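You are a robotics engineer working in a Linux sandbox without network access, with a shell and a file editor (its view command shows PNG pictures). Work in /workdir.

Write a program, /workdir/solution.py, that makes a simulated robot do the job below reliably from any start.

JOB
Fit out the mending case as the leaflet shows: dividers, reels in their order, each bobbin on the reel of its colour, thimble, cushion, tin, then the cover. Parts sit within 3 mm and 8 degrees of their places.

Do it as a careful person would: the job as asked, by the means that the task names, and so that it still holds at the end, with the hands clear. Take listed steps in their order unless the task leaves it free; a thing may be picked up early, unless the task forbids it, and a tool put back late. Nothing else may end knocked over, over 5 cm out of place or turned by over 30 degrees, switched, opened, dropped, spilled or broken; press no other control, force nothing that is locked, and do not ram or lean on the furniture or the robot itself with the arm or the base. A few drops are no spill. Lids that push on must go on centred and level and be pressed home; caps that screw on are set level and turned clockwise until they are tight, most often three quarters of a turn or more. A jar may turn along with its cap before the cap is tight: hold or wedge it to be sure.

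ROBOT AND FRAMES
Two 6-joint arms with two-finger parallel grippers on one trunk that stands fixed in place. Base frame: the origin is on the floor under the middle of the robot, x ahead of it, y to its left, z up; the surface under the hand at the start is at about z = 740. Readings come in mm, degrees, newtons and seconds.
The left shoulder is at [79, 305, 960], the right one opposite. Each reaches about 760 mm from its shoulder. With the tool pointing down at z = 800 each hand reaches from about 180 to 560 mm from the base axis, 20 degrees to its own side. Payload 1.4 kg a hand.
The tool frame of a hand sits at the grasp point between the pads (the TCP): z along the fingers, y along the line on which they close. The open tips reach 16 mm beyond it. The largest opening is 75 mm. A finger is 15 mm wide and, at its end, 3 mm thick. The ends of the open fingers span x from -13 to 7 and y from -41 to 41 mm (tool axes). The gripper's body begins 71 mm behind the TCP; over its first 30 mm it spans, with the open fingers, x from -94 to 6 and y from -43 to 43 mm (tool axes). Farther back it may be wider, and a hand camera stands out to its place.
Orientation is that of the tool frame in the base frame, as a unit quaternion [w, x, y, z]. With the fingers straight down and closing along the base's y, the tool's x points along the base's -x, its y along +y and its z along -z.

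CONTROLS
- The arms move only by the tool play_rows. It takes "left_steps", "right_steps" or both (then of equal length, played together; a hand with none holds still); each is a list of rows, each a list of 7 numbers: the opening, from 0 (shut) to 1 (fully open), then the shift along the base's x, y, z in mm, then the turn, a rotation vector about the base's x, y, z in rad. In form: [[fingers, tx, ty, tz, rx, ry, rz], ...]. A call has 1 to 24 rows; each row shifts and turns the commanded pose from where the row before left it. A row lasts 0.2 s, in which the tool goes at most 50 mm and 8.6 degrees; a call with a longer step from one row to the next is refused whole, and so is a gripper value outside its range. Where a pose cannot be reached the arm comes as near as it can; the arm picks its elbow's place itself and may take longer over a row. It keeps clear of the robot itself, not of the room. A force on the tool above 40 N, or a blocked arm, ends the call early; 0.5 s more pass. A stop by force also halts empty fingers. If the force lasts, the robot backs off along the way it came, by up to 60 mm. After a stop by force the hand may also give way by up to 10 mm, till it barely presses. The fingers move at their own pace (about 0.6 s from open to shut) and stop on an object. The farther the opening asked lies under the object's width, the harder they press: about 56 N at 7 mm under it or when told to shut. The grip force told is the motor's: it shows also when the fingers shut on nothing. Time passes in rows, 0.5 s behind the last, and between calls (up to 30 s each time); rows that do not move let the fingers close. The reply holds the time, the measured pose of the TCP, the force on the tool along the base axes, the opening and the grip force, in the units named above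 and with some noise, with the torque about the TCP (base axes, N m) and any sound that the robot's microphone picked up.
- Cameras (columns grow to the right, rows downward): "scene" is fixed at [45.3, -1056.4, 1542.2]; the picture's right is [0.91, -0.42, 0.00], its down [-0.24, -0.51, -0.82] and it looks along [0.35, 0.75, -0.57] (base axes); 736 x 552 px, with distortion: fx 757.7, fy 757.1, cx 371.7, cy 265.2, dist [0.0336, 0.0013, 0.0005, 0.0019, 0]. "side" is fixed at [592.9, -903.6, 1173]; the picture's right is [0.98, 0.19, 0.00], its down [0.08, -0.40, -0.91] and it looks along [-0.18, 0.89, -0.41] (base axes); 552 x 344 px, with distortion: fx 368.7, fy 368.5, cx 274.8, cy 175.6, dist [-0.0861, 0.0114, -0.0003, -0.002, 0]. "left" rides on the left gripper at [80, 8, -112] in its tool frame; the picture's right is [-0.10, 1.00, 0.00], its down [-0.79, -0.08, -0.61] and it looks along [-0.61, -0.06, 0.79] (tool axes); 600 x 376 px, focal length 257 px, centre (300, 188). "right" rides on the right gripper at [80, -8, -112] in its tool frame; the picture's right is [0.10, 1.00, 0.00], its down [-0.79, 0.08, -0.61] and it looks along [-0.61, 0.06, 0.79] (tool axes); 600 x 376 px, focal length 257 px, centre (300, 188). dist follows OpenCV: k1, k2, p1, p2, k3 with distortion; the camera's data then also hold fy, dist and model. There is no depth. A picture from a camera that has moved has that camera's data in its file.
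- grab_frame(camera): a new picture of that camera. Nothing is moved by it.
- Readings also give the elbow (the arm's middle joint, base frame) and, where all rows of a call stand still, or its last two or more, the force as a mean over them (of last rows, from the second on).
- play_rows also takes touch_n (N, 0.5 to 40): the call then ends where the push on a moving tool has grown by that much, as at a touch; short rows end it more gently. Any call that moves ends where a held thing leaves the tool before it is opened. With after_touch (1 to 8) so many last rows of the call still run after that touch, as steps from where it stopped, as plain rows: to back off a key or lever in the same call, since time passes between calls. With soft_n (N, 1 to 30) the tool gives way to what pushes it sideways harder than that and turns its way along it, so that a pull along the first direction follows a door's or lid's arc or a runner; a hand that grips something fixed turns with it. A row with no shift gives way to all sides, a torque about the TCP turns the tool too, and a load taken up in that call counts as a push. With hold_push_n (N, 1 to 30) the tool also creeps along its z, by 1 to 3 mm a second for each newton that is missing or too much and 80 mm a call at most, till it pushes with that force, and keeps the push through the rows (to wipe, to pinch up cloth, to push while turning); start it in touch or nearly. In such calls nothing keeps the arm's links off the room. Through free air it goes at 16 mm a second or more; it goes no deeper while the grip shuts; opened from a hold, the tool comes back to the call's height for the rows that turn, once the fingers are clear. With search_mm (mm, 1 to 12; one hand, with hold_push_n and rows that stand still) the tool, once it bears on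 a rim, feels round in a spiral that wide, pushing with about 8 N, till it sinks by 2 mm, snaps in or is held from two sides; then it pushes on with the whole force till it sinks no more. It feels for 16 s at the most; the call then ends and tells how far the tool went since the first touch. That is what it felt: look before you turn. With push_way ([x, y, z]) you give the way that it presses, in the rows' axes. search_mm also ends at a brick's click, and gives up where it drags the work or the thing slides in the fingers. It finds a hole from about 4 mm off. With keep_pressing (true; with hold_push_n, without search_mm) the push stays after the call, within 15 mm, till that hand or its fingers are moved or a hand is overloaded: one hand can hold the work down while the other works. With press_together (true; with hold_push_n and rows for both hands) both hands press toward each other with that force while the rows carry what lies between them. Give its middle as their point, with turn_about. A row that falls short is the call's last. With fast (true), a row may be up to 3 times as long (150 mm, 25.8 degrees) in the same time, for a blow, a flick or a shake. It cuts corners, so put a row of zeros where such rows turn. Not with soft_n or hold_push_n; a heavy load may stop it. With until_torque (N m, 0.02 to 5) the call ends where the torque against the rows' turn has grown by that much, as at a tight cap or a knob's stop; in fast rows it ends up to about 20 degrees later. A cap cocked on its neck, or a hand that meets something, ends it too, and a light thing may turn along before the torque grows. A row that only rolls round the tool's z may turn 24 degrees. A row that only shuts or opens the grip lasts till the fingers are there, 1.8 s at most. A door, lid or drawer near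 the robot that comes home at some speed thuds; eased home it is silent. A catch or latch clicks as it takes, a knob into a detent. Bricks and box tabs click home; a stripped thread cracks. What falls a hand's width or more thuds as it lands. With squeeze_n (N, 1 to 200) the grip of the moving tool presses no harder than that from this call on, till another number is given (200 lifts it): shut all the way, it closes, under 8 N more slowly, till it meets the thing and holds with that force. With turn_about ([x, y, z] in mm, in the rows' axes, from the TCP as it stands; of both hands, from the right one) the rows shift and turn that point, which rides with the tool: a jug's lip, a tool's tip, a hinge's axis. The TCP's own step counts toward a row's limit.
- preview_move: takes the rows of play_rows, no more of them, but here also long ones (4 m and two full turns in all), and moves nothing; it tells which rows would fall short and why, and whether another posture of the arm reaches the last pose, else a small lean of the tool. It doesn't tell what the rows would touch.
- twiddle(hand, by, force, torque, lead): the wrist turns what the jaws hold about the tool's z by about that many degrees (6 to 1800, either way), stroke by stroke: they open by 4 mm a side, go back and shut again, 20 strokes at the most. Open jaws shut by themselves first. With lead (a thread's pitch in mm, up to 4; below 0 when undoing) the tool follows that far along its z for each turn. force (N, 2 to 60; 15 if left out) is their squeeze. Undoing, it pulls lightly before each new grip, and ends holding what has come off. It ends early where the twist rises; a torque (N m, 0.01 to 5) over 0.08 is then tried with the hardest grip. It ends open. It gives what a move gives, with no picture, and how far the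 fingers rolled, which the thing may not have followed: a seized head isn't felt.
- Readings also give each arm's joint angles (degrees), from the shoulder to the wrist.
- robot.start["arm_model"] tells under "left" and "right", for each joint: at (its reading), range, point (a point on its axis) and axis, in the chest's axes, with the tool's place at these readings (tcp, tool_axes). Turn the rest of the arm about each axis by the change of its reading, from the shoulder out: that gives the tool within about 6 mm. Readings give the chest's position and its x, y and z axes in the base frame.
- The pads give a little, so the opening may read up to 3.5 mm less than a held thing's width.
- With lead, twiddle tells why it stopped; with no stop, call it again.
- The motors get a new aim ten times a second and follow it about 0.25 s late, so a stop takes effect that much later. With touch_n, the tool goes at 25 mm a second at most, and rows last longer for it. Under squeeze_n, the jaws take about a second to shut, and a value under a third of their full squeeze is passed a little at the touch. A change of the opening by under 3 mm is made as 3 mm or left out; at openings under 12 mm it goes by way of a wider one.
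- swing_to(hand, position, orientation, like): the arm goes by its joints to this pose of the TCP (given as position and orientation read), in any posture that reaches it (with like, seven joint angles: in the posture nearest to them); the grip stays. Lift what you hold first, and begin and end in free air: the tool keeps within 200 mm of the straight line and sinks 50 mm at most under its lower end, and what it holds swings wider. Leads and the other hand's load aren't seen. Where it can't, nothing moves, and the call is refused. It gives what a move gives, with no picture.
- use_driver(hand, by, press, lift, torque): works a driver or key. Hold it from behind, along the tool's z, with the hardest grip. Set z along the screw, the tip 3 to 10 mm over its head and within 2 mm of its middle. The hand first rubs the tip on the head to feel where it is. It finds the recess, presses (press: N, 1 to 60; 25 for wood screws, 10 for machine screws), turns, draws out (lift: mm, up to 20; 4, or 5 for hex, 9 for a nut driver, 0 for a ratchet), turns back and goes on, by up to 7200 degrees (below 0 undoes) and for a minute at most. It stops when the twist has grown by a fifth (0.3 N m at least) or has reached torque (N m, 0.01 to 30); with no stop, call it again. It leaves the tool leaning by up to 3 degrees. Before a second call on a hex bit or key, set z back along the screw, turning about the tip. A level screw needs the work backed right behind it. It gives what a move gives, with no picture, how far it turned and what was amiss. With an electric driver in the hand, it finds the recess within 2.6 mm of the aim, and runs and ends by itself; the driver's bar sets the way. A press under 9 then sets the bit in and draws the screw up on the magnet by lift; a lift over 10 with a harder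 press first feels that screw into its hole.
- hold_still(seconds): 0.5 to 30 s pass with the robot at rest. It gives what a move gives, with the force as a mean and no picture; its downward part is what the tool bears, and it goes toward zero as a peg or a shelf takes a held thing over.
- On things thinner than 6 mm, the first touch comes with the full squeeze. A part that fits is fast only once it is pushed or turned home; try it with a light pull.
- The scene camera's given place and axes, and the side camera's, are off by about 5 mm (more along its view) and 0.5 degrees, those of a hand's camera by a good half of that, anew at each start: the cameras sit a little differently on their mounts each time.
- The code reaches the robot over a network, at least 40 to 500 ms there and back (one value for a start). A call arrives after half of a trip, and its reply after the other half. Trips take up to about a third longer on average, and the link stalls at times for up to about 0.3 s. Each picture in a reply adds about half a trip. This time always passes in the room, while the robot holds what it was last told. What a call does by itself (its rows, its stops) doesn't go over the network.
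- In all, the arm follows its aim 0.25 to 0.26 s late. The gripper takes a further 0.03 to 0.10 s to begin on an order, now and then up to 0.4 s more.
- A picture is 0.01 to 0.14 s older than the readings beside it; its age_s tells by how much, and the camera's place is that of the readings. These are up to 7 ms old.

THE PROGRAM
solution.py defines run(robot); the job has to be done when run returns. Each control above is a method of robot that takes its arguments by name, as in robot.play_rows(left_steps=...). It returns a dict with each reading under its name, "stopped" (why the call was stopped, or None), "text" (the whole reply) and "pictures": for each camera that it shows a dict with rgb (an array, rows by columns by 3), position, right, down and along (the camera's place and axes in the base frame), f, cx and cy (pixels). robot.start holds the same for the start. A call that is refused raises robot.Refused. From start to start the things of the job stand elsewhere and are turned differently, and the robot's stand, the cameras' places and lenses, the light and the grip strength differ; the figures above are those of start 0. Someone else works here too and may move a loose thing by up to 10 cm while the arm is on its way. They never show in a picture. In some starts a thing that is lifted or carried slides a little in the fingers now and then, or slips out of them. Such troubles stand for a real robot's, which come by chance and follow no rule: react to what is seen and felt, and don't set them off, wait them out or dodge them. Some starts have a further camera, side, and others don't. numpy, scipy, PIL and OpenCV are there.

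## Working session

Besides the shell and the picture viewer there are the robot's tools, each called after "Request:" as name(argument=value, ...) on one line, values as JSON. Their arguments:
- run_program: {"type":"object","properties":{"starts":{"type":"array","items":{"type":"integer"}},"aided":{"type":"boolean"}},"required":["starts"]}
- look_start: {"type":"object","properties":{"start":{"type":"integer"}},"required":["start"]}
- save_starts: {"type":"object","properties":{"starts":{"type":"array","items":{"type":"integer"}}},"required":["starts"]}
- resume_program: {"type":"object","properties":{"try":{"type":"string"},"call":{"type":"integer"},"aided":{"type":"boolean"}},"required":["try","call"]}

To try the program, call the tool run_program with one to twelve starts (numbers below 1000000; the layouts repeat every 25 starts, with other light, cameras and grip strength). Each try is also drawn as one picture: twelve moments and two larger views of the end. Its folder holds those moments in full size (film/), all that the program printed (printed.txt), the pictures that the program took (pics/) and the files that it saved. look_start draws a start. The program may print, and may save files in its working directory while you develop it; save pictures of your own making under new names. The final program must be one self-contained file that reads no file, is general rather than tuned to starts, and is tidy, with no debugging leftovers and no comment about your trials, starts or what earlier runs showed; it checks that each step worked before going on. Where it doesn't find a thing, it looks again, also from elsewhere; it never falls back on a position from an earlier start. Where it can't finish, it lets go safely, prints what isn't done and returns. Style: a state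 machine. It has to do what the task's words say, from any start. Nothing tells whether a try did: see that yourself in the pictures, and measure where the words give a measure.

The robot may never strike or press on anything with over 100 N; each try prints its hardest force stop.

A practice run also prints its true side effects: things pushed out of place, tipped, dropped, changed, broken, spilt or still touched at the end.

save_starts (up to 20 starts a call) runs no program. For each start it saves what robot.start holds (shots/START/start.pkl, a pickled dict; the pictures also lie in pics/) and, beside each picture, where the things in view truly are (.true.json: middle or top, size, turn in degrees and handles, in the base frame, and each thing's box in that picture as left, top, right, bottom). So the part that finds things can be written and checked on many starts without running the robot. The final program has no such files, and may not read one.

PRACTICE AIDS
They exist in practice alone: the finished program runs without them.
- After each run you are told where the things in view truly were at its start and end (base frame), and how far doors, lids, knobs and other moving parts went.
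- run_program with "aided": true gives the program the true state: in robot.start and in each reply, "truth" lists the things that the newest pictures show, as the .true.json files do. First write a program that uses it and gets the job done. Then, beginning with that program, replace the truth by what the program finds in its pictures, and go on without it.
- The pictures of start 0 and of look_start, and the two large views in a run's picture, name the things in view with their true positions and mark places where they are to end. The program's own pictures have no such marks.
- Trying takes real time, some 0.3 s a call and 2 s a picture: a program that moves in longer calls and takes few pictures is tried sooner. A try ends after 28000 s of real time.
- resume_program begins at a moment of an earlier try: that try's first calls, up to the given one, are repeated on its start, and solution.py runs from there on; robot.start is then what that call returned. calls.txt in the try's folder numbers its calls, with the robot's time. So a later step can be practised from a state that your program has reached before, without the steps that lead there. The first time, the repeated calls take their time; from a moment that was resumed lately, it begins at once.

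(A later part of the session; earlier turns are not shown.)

View /workdir/v/sc0.png

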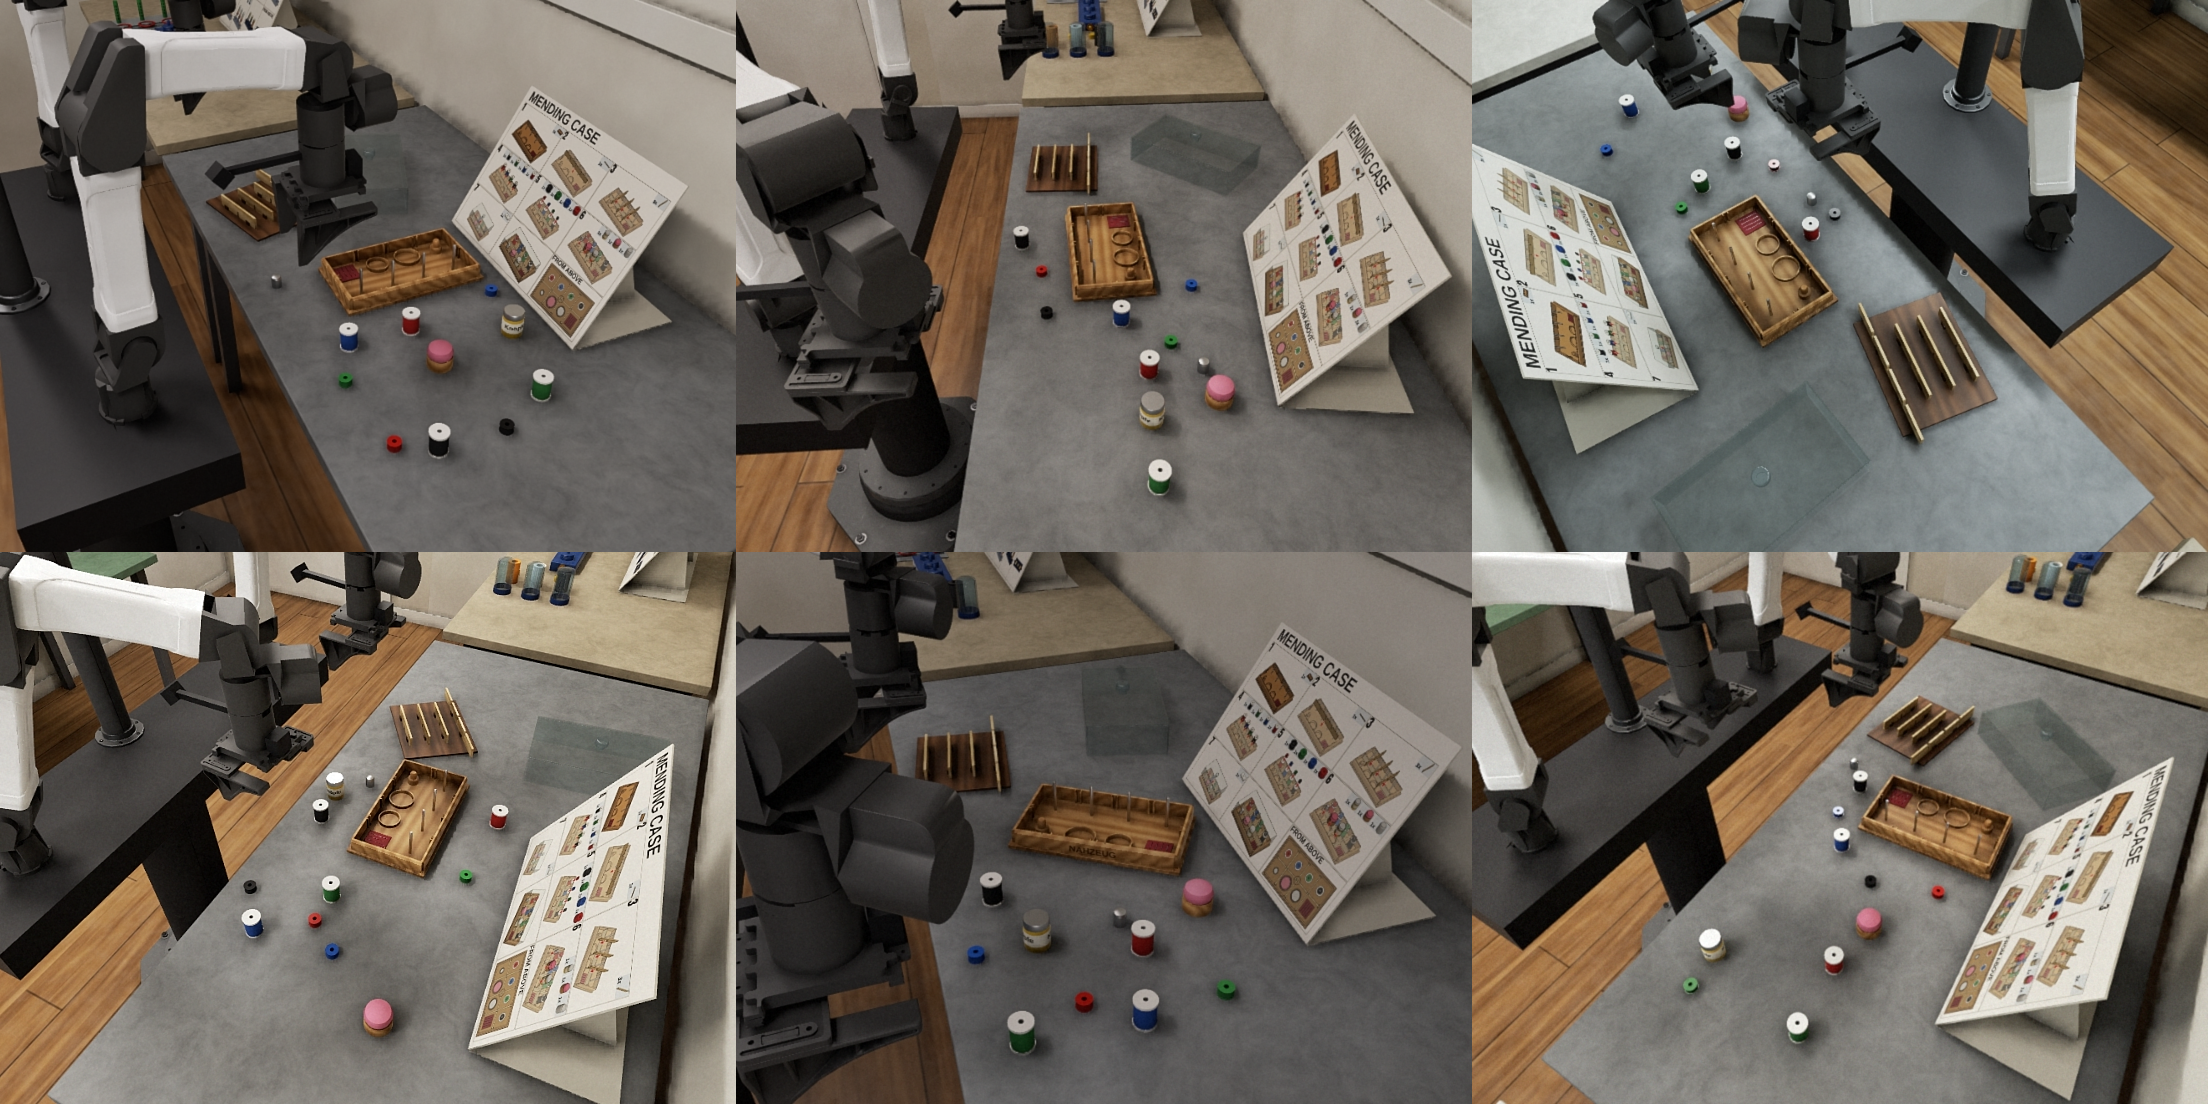

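View /workdir/v/sc6.png

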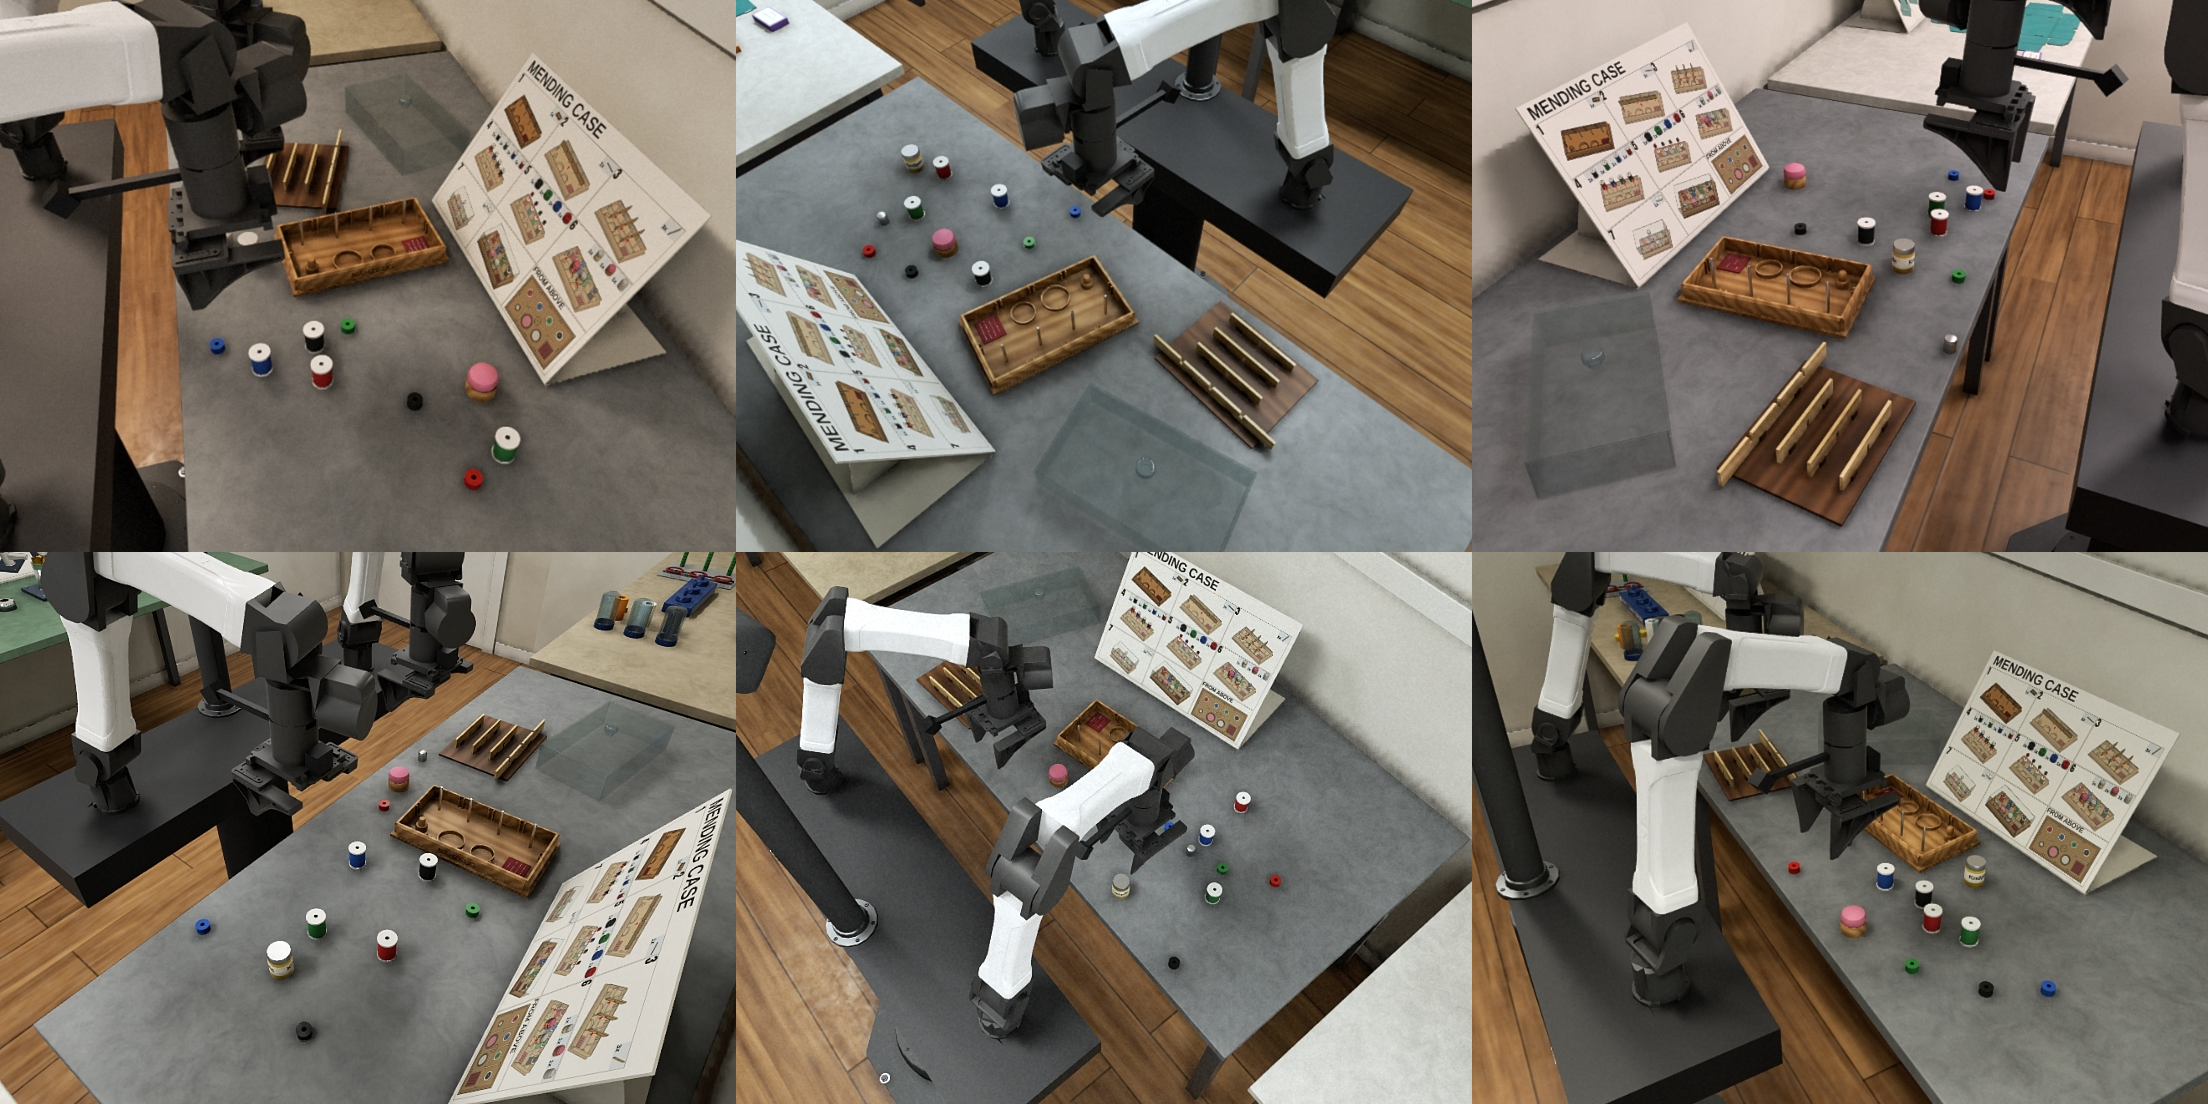

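View /workdir/v/sc12.png

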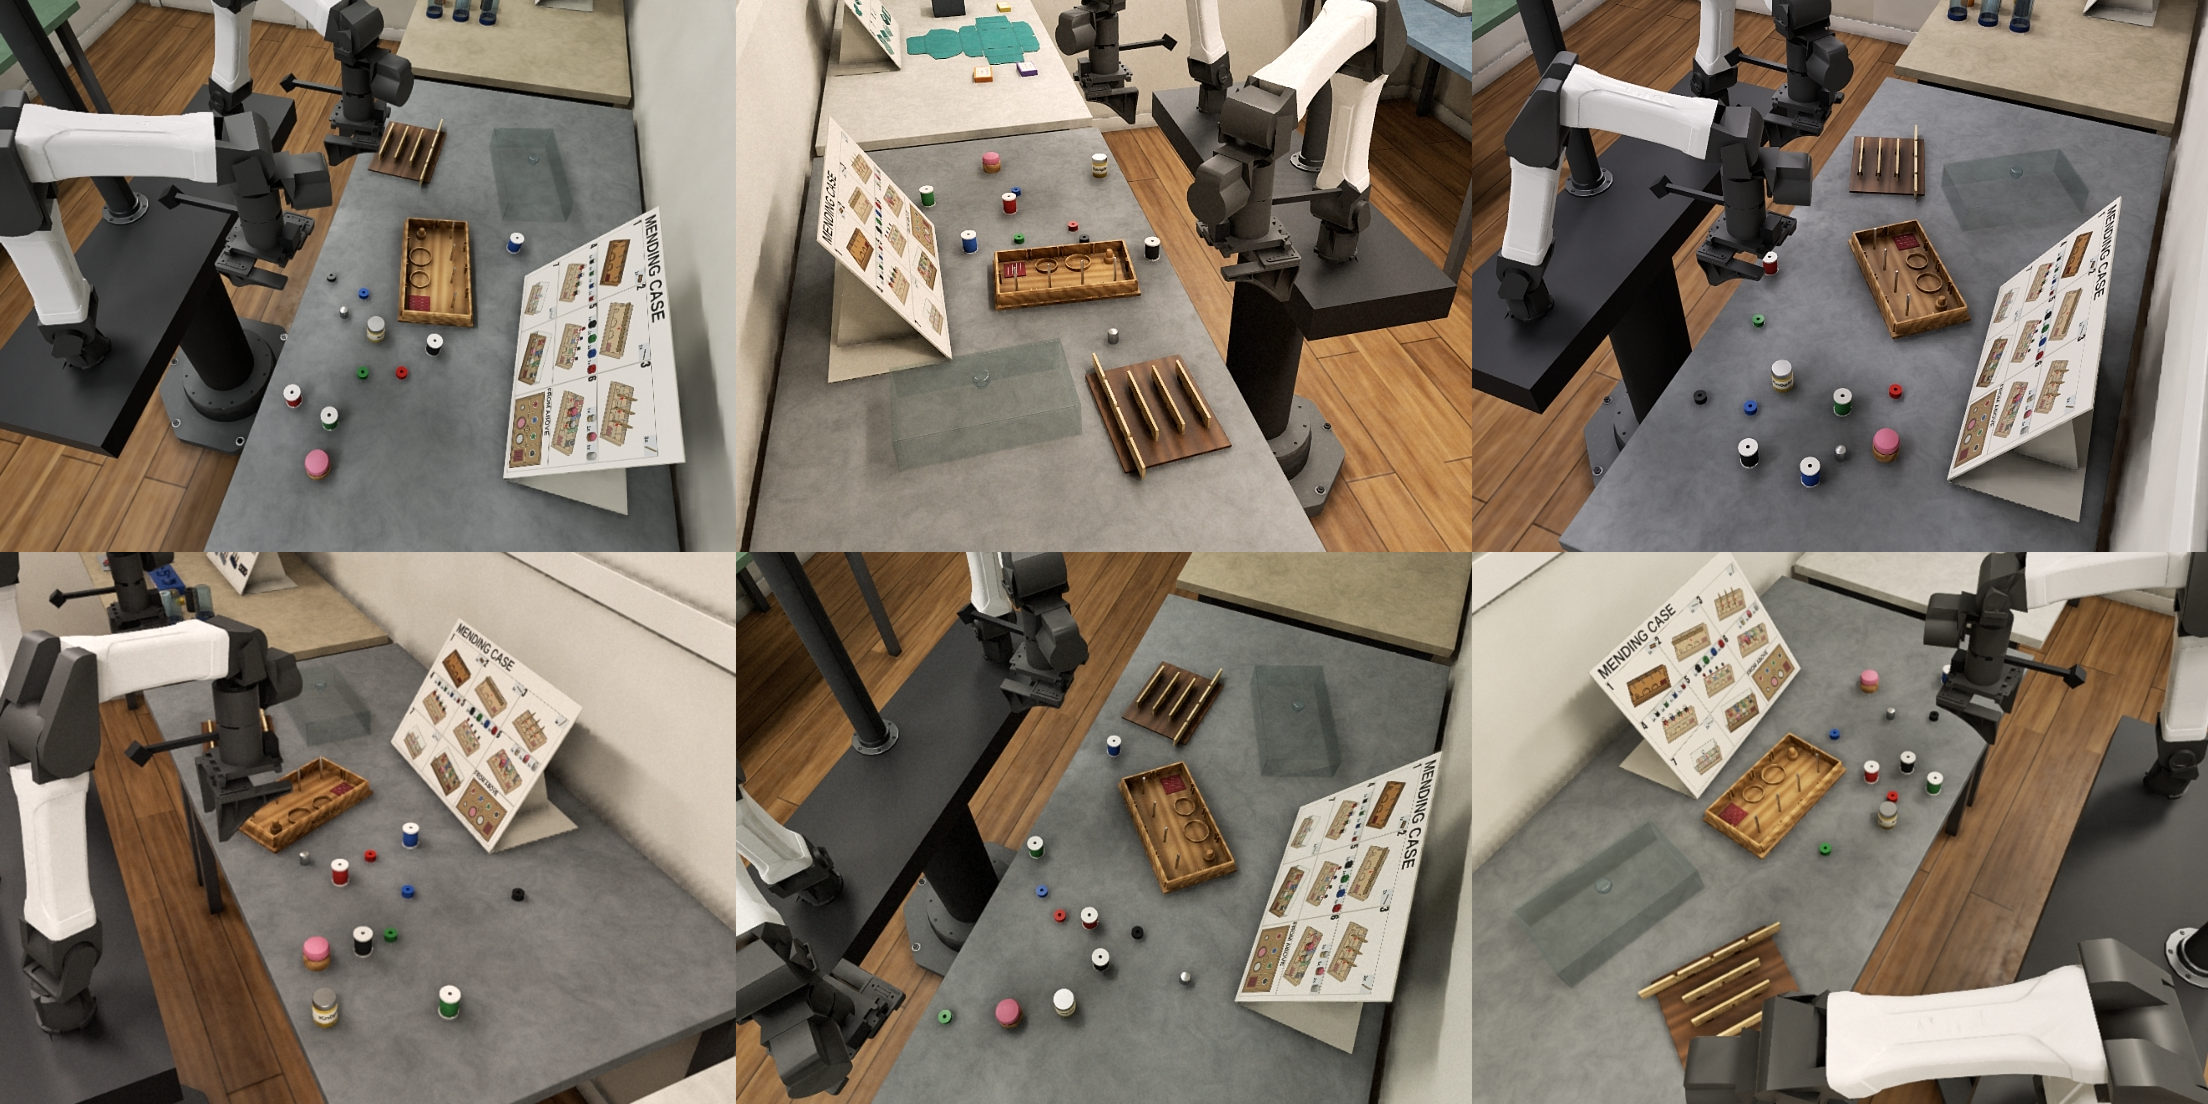

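View /workdir/v/sc18.png

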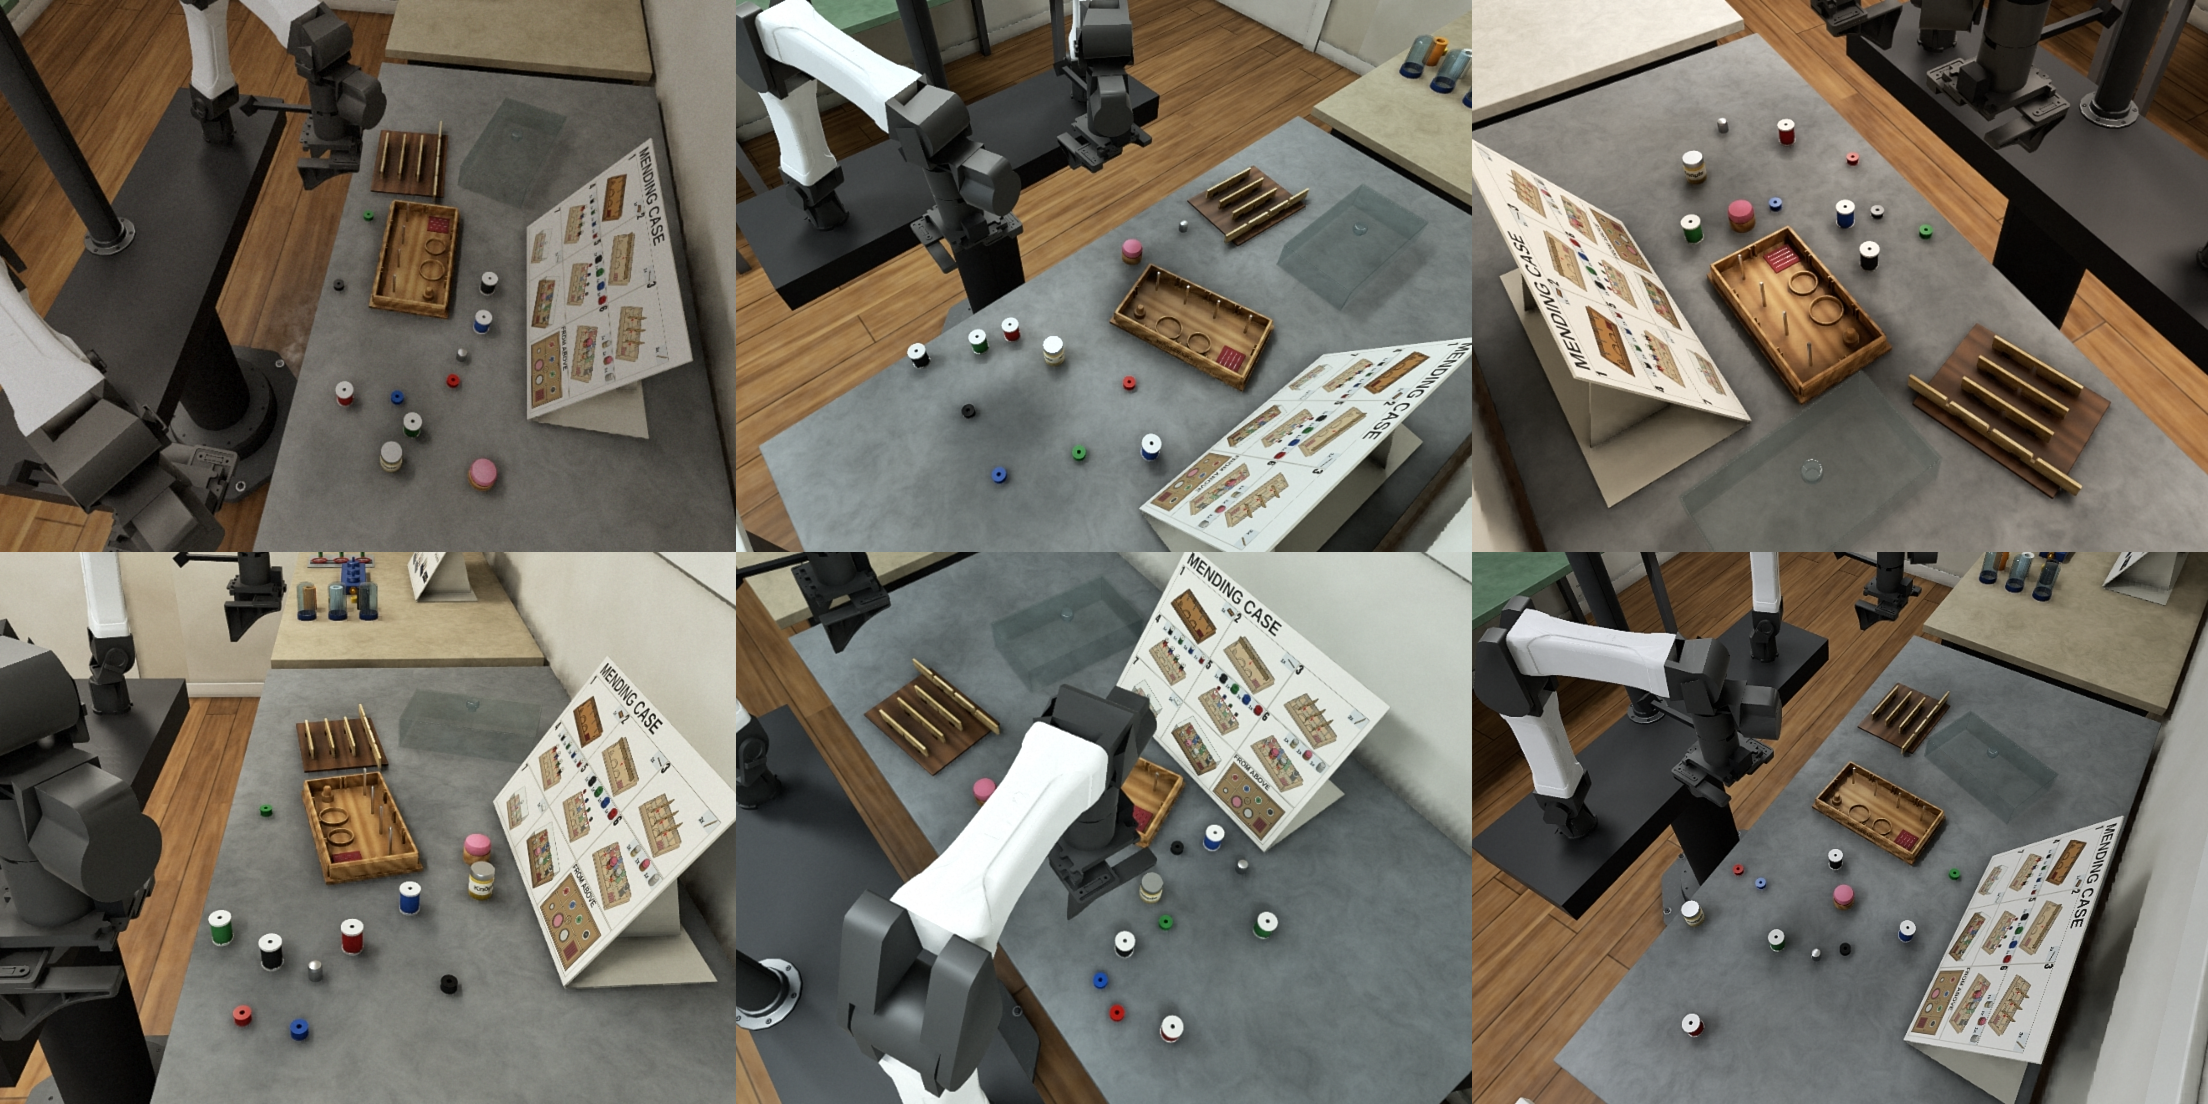

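```bash
cd /workdir; python3 -c "
from PIL import Image
a=Image.open('shots/8/pics/000_scene.png').crop((30,10,310,300)).resize((1120,1160),Image.BICUBIC)
b=Image.open('shots/4/pics/000_scene.png').crop((440,60,736,400)).resize((1010,1160),Image.BICUBIC)
W=Image.new('RGB',(2130,1160)); W.paste(a,(0,0)); W.paste(b,(1120,0)); W.save('v/a.png')
"
```

```text
(no output)
```

View /workdir/v/a.png

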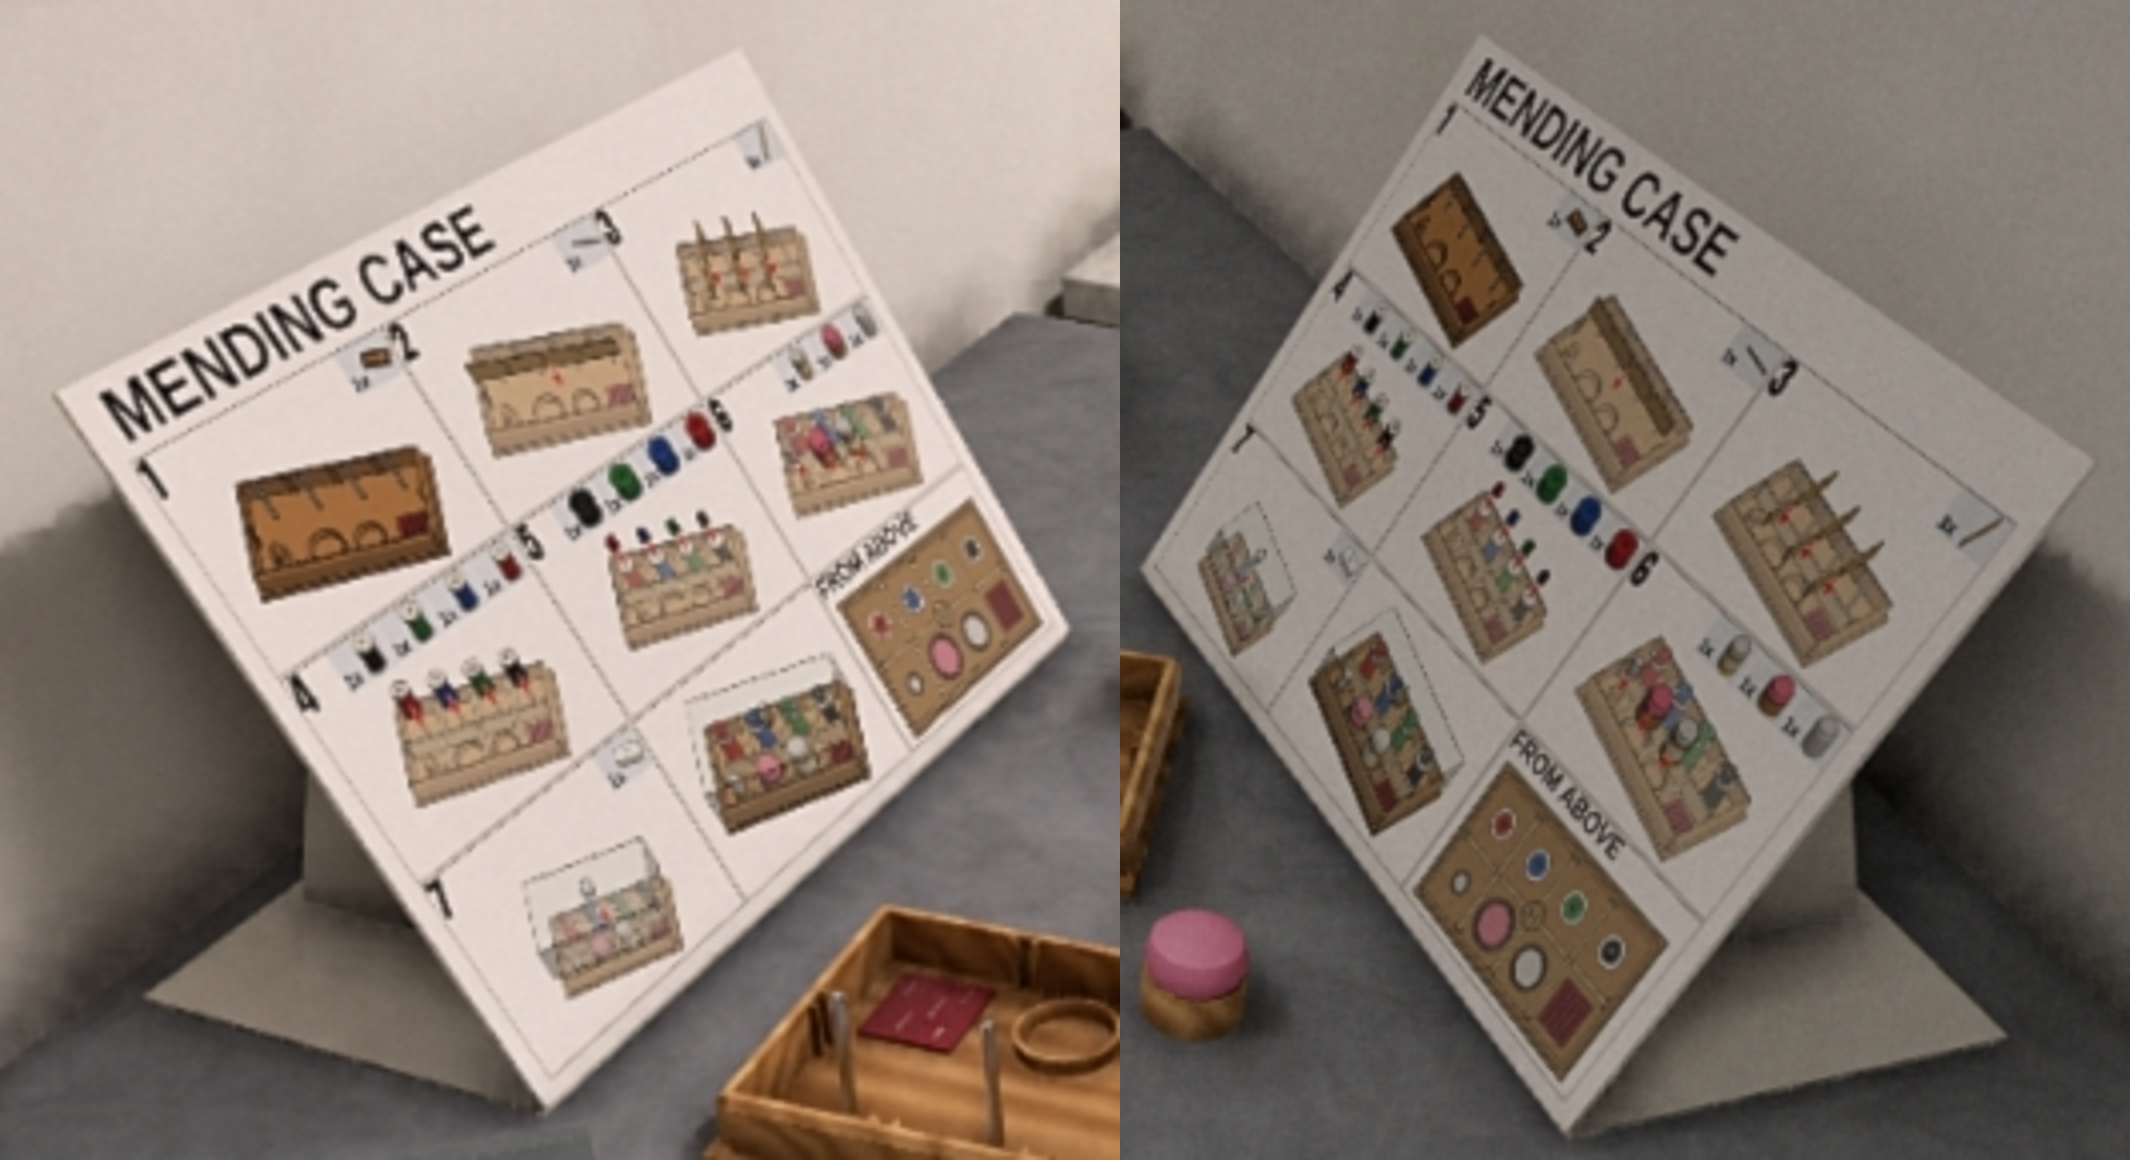

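```bash
cd /workdir; mkdir -p dev; cat > solution.py <<'EOF'
import numpy as np, time, pickle
def run(robot):
    print([m for m in dir(robot) if not m.startswith('_')])
    s=robot.start
    print(s.keys())
    print(s.get('truth'))
    t=time.time()
    r=robot.play_rows(right_steps=[[1,20,0,-20,0,0,0]]*4)
    print(time.time()-t, r['text'], list(r.keys()), list(r['pictures'].keys()))
    t=time.time()
    r=robot.hold_still(seconds=0.5)
    print(time.time()-t, r['text'], list(r.keys()), list(r['pictures'].keys()))
    t=time.time()
    r=robot.grab_frame(camera='right')
    print(time.time()-t, r['text'], list(r.keys()), list(r['pictures'].keys()))
    t=time.time()
    r=robot.preview_move(right_steps=[[1,300,0,-100,0,0,0]])
    print(time.time()-t, r['text'], list(r.keys()))
    for i in range(12):
        t=time.time()
        r=robot.play_rows(right_steps=[[1,1,0,0,0,0,0]])
        print(round(time.time()-t,2), r['time'], r['right_position'], r['right_joint angles'], r['right_ft_force'])
    for i in range(12):
        t=time.time()
        r=robot.play_rows(right_steps=[[1,-1,0,0,0,0,0]])
        print(round(time.time()-t,2), r['time'], r['right_position'], r['right_joint angles'], r['right_ft_force'])
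    for i in range(12):
        t=time.time()
        r=robot.play_rows(right_steps=[[1,0,1,0,0,0,0]])
        print(round(time.time()-t,2), r['time'], r['right_position'], r['right_joint angles'], r['right_ft_force'])
    for i in range(12):
        t=time.time()
        r=robot.play_rows(right_steps=[[1,0,0,1,0,0,0]])
        print(round(time.time()-t,2), r['time'], r['right_position'], r['right_joint angles'], r['right_ft_force'])
EOF
```

```text
(no output)
```

Request:
run_program(starts=[0], aided=true)

```text
start 0: the program ran to its end; ended at 40 s after 52 calls; force stops 0; side effects: none; picture: runs/003_start0/film.png
truly, at the start (base frame, mm): mending case middle [566.0, -50.0, 771.0], turned 179.0 degrees; long divider middle [477.0, 298.0, 758.0], turned -75.0 degrees; short divider middle [361.0, 267.0, 758.0], turned -75.0 degrees; short divider middle [400.0, 278.0, 758.0], turned -75.0 degrees; short divider middle [438.0, 288.0, 758.0], turned -75.0 degrees; red cotton reel middle [512.0, -197.0, 759.0], turned -4.0 degrees; red bobbin middle [376.0, -409.0, 746.0], turned -168.0 degrees; blue cotton reel middle [404.0, -191.0, 759.0], turned -91.0 degrees; blue bobbin middle [685.0, -167.0, 746.0], turned -36.0 degrees; green cotton reel middle [616.0, -411.0, 759.0], turned -46.0 degrees; green bobbin middle [365.0, -265.0, 746.0], turned -102.0 degrees; black cotton reel middle [427.0, -440.0, 759.0], turned 178.0 degrees; black bobbin middle [532.0, -447.0, 746.0], turned 144.0 degrees; thimble middle [354.0, 16.0, 751.0], turned -10.0 degrees; pin cushion middle [514.0, -289.0, 760.0], turned 148.0 degrees; button tin middle [658.0, -272.0, 763.0], turned -113.0 degrees
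truly, at the end (base frame, mm): mending case middle [566.0, -50.0, 771.0], turned 179.0 degrees; long divider middle [477.0, 298.0, 758.0], turned -75.0 degrees; short divider middle [361.0, 267.0, 758.0], turned -75.0 degrees; short divider middle [400.0, 278.0, 758.0], turned -75.0 degrees; short divider middle [438.0, 288.0, 758.0], turned -75.0 degrees; red cotton reel middle [512.0, -197.0, 759.0], turned -4.0 degrees; red bobbin middle [376.0, -409.0, 746.0], turned -168.0 degrees; blue cotton reel middle [404.0, -191.0, 759.0], turned -91.0 degrees; blue bobbin middle [685.0, -167.0, 746.0], turned -36.0 degrees; green cotton reel middle [616.0, -411.0, 759.0], turned -46.0 degrees; green bobbin middle [365.0, -265.0, 746.0], turned -102.0 degrees; black cotton reel middle [427.0, -440.0, 759.0], turned 178.0 degrees; black bobbin middle [532.0, -447.0, 746.0], turned 144.0 degrees; thimble middle [354.0, 16.0, 751.0], turned -10.0 degrees; pin cushion middle [514.0, -289.0, 760.0], turned 148.0 degrees; button tin middle [658.0, -272.0, 763.0], turned -113.0 degrees
 87.2, 67.9, 89.8, 8.0] [3.9, 0.3, 0.5]
0.76 19.9 [391.3, -245.0, 921.5] [8.3, 24.8, 0.0, 87.6, 67.7, 89.8, 8.1] [2.6, 0.8, -0.3]
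0.69 20.7 [391.1, -245.3, 921.9] [8.3, 24.7, 0.0, 87.7, 67.8, 89.8, 8.0] [2.2, -0.2, 0.3]
0.69 21.4 [390.1, -245.1, 922.5] [8.3, 24.4, 0.0, 87.9, 67.8, 89.8, 8.1] [2.2, 0.8, 0.7]
0.95 22.2 [389.9, -243.4, 922.7] [8.6, 24.4, 0.0, 87.9, 67.8, 89.8, 8.3] [-0.4, -0.6, -0.5]
0.54 23.0 [390.2, -242.5, 923.4] [8.7, 24.4, 0.0, 87.7, 67.9, 89.8, 8.4] [-2.3, -1.4, -1.5]
0.62 23.8 [390.2, -241.4, 923.4] [8.9, 24.4, 0.0, 87.8, 67.8, 89.8, 8.6] [3.3, 0.2, 1.0]
0.55 24.6 [389.7, -241.1, 923.0] [8.9, 24.4, 0.0, 87.9, 67.8, 89.8, 8.7] [1.2, -0.6, 0.0]
0.61 25.3 [389.5, -240.2, 922.9] [9.0, 24.4, 0.0, 87.9, 67.8, 89.8, 8.8] [-0.7, -0.6, 0.3]
0.7 26.1 [390.0, -238.8, 923.0] [9.2, 24.5, 0.0, 87.7, 67.8, 89.8, 9.0] [-2.1, -1.4, -0.6]
0.65 26.9 [389.4, -237.9, 922.4] [9.4, 24.5, 0.0, 87.9, 67.6, 89.8, 9.2] [0.4, -0.2, 0.6]
1.01 27.7 [389.4, -236.8, 922.2] [9.6, 24.5, 0.0, 87.9, 67.7, 89.8, 9.3] [-1.6, -0.9, 0.2]
0.68 28.4 [389.9, -235.6, 922.2] [9.7, 24.6, 0.0, 87.7, 67.7, 89.8, 9.5] [-2.3, -0.3, -0.3]
0.67 29.2 [390.0, -235.6, 922.2] [9.7, 24.6, 0.0, 87.7, 67.7, 89.8, 9.5] [-1.5, -0.3, 0.0]
0.72 30.0 [389.7, -234.3, 922.5] [9.9, 24.6, 0.0, 87.6, 67.8, 89.8, 9.7] [-1.2, -0.6, 0.0]
0.69 30.8 [389.6, -233.5, 922.4] [10.0, 24.6, 0.0, 87.7, 67.7, 89.8, 9.8] [1.0, 0.0, 0.3]
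0.56 31.6 [389.3, -233.4, 922.7] [10.1, 24.6, 0.0, 87.6, 67.9, 89.8, 9.9] [-1.6, 0.4, -2.0]
0.7 32.3 [389.3, -233.1, 923.5] [10.1, 24.6, 0.0, 87.4, 68.0, 89.8, 9.9] [0.1, -0.2, -1.8]
0.95 33.1 [388.6, -233.0, 924.6] [10.1, 24.4, 0.0, 87.4, 68.2, 89.8, 9.9] [0.7, -0.4, 0.0]
0.61 33.9 [388.7, -233.0, 924.6] [10.1, 24.4, 0.0, 87.4, 68.2, 89.8, 9.9] [1.2, 0.6, -0.3]
0.64 34.7 [389.3, -232.7, 926.4] [10.2, 24.5, 0.0, 86.9, 68.6, 89.8, 9.9] [-1.1, -0.7, -0.3]
0.64 35.4 [389.6, -232.8, 928.2] [10.1, 24.5, 0.0, 86.6, 68.9, 89.8, 9.9] [-1.5, -0.8, -1.5]
0.6 36.2 [390.0, -233.0, 929.6] [10.1, 24.5, 0.0, 86.2, 69.3, 89.8, 9.9] [-1.0, -1.6, -0.5]
0.67 37.0 [389.6, -232.8, 929.9] [10.2, 24.4, 0.0, 86.2, 69.3, 89.8, 9.9] [1.0, 0.6, 0.3]
0.63 37.8 [389.8, -232.9, 931.2] [10.1, 24.4, 0.0, 85.9, 69.7, 89.8, 9.9] [-0.5, 0.7, -0.7]
1.04 38.5 [389.7, -233.7, 932.0] [10.0, 24.4, 0.0, 85.8, 69.9, 89.8, 9.9] [0.1, 0.1, -0.9]
0.69 39.3 [389.8, -233.7, 932.0] [10.0, 24.4, 0.0, 85.8, 69.9, 89.8, 9.9] [0.8, -0.1, -1.0]
0.57 40.1 [390.0, -232.9, 934.1] [10.1, 24.4, 0.0, 85.3, 70.3, 89.8, 9.9] [-0.2, -0.1, -1.1]
```

```bash
cd /workdir; ls runs/003_start0 runs/003_start0/* | head -60; head -c 5000 runs/003_start0/printed.txt | cut -c1-700; head -5 runs/003_start0/calls.txt
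```

```text
runs/003_start0/calls.txt
runs/003_start0/film.png
runs/003_start0/printed.txt
runs/003_start0/solution.py

runs/003_start0:
calls.txt
film
film.png
pics
printed.txt
solution.py

runs/003_start0/film:
00_0s.png
01_5s.png
02_5s.png
03_11s.png
04_16s.png
05_21s.png
06_21s.png
07_27s.png
08_32s.png
09_38s.png
10_38s.png
11_40s.png

runs/003_start0/pics:
000_left.json
000_left.png
000_right.json
000_right.png
000_scene.json
000_scene.png
000_side.json
000_side.png
003_right.json
003_right.png
['Refused', 'start']
dict_keys(['stopped', 'text', 'time', 'left_position', 'left_orientation', 'left_ft_force', 'left_wrist_torque', 'left_width', 'left_grasp_force', 'left_joint angles', 'left_elbow', 'right_position', 'right_orientation', 'right_ft_force', 'right_wrist_torque', 'right_width', 'right_grasp_force', 'right_joint angles', 'right_elbow', 'chest position', 'chest axes', 'truth', 'pictures', 'arm_model'])
[{'name': 'mending case', 'centre': [566.0, -50.0, 771.0], 'size': [261.0, 149.0, 62.0], 'yaw': 179.0, 'tilt': 0, 'foot_top_z': [740.0, 802.0]}, {'name': 'long divider', 'centre': [477.0, 298.0, 758.0], 'size': [239.0, 4.0, 24.0], 'yaw': -75.0, 'tilt': 0, 'foot_top_z': [746.0, 770.0]}, {'name': 'short divider', 'centre': [361.0, 267.0, 758.0], 'size': [127.0, 4.0, 24.0], 'yaw': -75.0, 'tilt': 0, 'foot_top_z': [746.0, 770.0]}, {'name': 'short divider', 'centre': [400.0, 278.0, 758.0], 'size': [127.0, 4.0, 24.0], 'yaw': -75.0, 'tilt': 0, 'foot_top_z': [746.0, 770.0]}, {'name': 'short divider', 'centre': [438.0, 288.0, 758.0], 'size': [127.0, 4.0, 24.0], 'yaw': -75.0, 'tilt': 0, 'foot_top_z': [
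1.3895313739776611 time: 1.4
left_position: [304.5, 383.9, 960.9]
left_orientation: [-0.001, -0.002, 1.0, 0.004]
left_ft_force: [-0.8, -0.7, 0.5]
left_wrist_torque: [0.01, -0.01, 0.01]
left_width: 75.0
left_grasp_force: 0.0
left_joint angles: [-15.9, 6.2, 0.0, 102.4, 71.3, 90.5, -15.8]
left_elbow: [106.9, 313.0, 1221.9]
right_position: [388.4, -244.2, 922.1]
right_orientation: [-0.001, -0.001, 1.0, 0.002]
right_ft_force: [-1.9, 0.2, 0.0]
right_wrist_torque: [-0.01, 0.0, 0.03]
right_width: 75.0
right_grasp_force: 0.0
right_joint angles: [8.5, 24.0, 0.0, 88.6, 67.4, 89.8, 8.4]
right_elbow: [186.0, -281.1, 1201.0]
right joints allow a turn about the tool's z of: [110.0, -130.0]
chest position: [-0.1, 0.3, 960.0]
chest axes: [[1.0, 0.0, 0.0], [0.0, 1.0, 0.0], [0.0, 0.0, 1.0]] ['stopped', 'text', 'time', 'left_position', 'left_orientation', 'left_ft_force', 'left_wrist_torque', 'left_width', 'left_grasp_force', 'left_joint angles', 'left_elbow', 'right_position', 'right_orientation', 'right_ft_force', 'right_wrist_torque', 'right_width', 'right_grasp_force', 'right_joint angles', 'right_elbow', "right joints allow a turn about the tool's z of", 'chest position', 'chest axes', 'truth', 'pictures'] []
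0.9934787750244141 time: 2.5
left_position: [304.5, 383.9, 960.9]
left_orientation: [-0.001, -0.002, 1.0, 0.004]
left_ft_force: [-0.1, 0.3, -0.1]
left_mean force: [-0.36, -0.44, -0.04]
left_wrist_torque: [0.01, 0.02, -0.02]
left_width: 75.0
left_grasp_force: 0.0
left_joint angles: [-15.9, 6.2, 0.0, 102.3, 71.3, 90.5, -15.8]
left_elbow: [106.9, 313.0, 1221.9]
right_position: [388.4, -244.6, 922.2]
right_orientation: [0.0, -0.001, 1.0, 0.002]
right_ft_force: [-1.8, -0.1, 0.0]
right_mean force: [-2.18, -0.15, -0.41]
right_wrist_torque: [0.01, -0.01, -0.04]
right_width: 75.0
right_grasp_force: 0.0
right_joint angles: [8.4, 24.0, 0.0, 88.5, 67.5, 89.8, 8.3]
right_elbow: [186.0, -281.1, 1201.0]
chest position: [-0.1, 0.3, 960.0]
chest axes: [[1.0, 0.0, 0.0], [0.0, 1.0, 0.0], [0.0, 0.0, 1.0]] ['stopped', 'text', 'time', 'left_position', 'left_orientation', 'left_ft_force', 'left_mean force', 'left_wrist_torque', 'left_width', 'left_grasp_force', 'left_joint angles', 'left_elbow', 'right_position', 'right_orientation', 'right_ft_force', 'right_mean force', 'rig
1 1.4 s play_rows
2 2.5 s hold_still
3 2.7 s grab_frame
4 2.8 s preview_move
5 3.6 s play_rows
```

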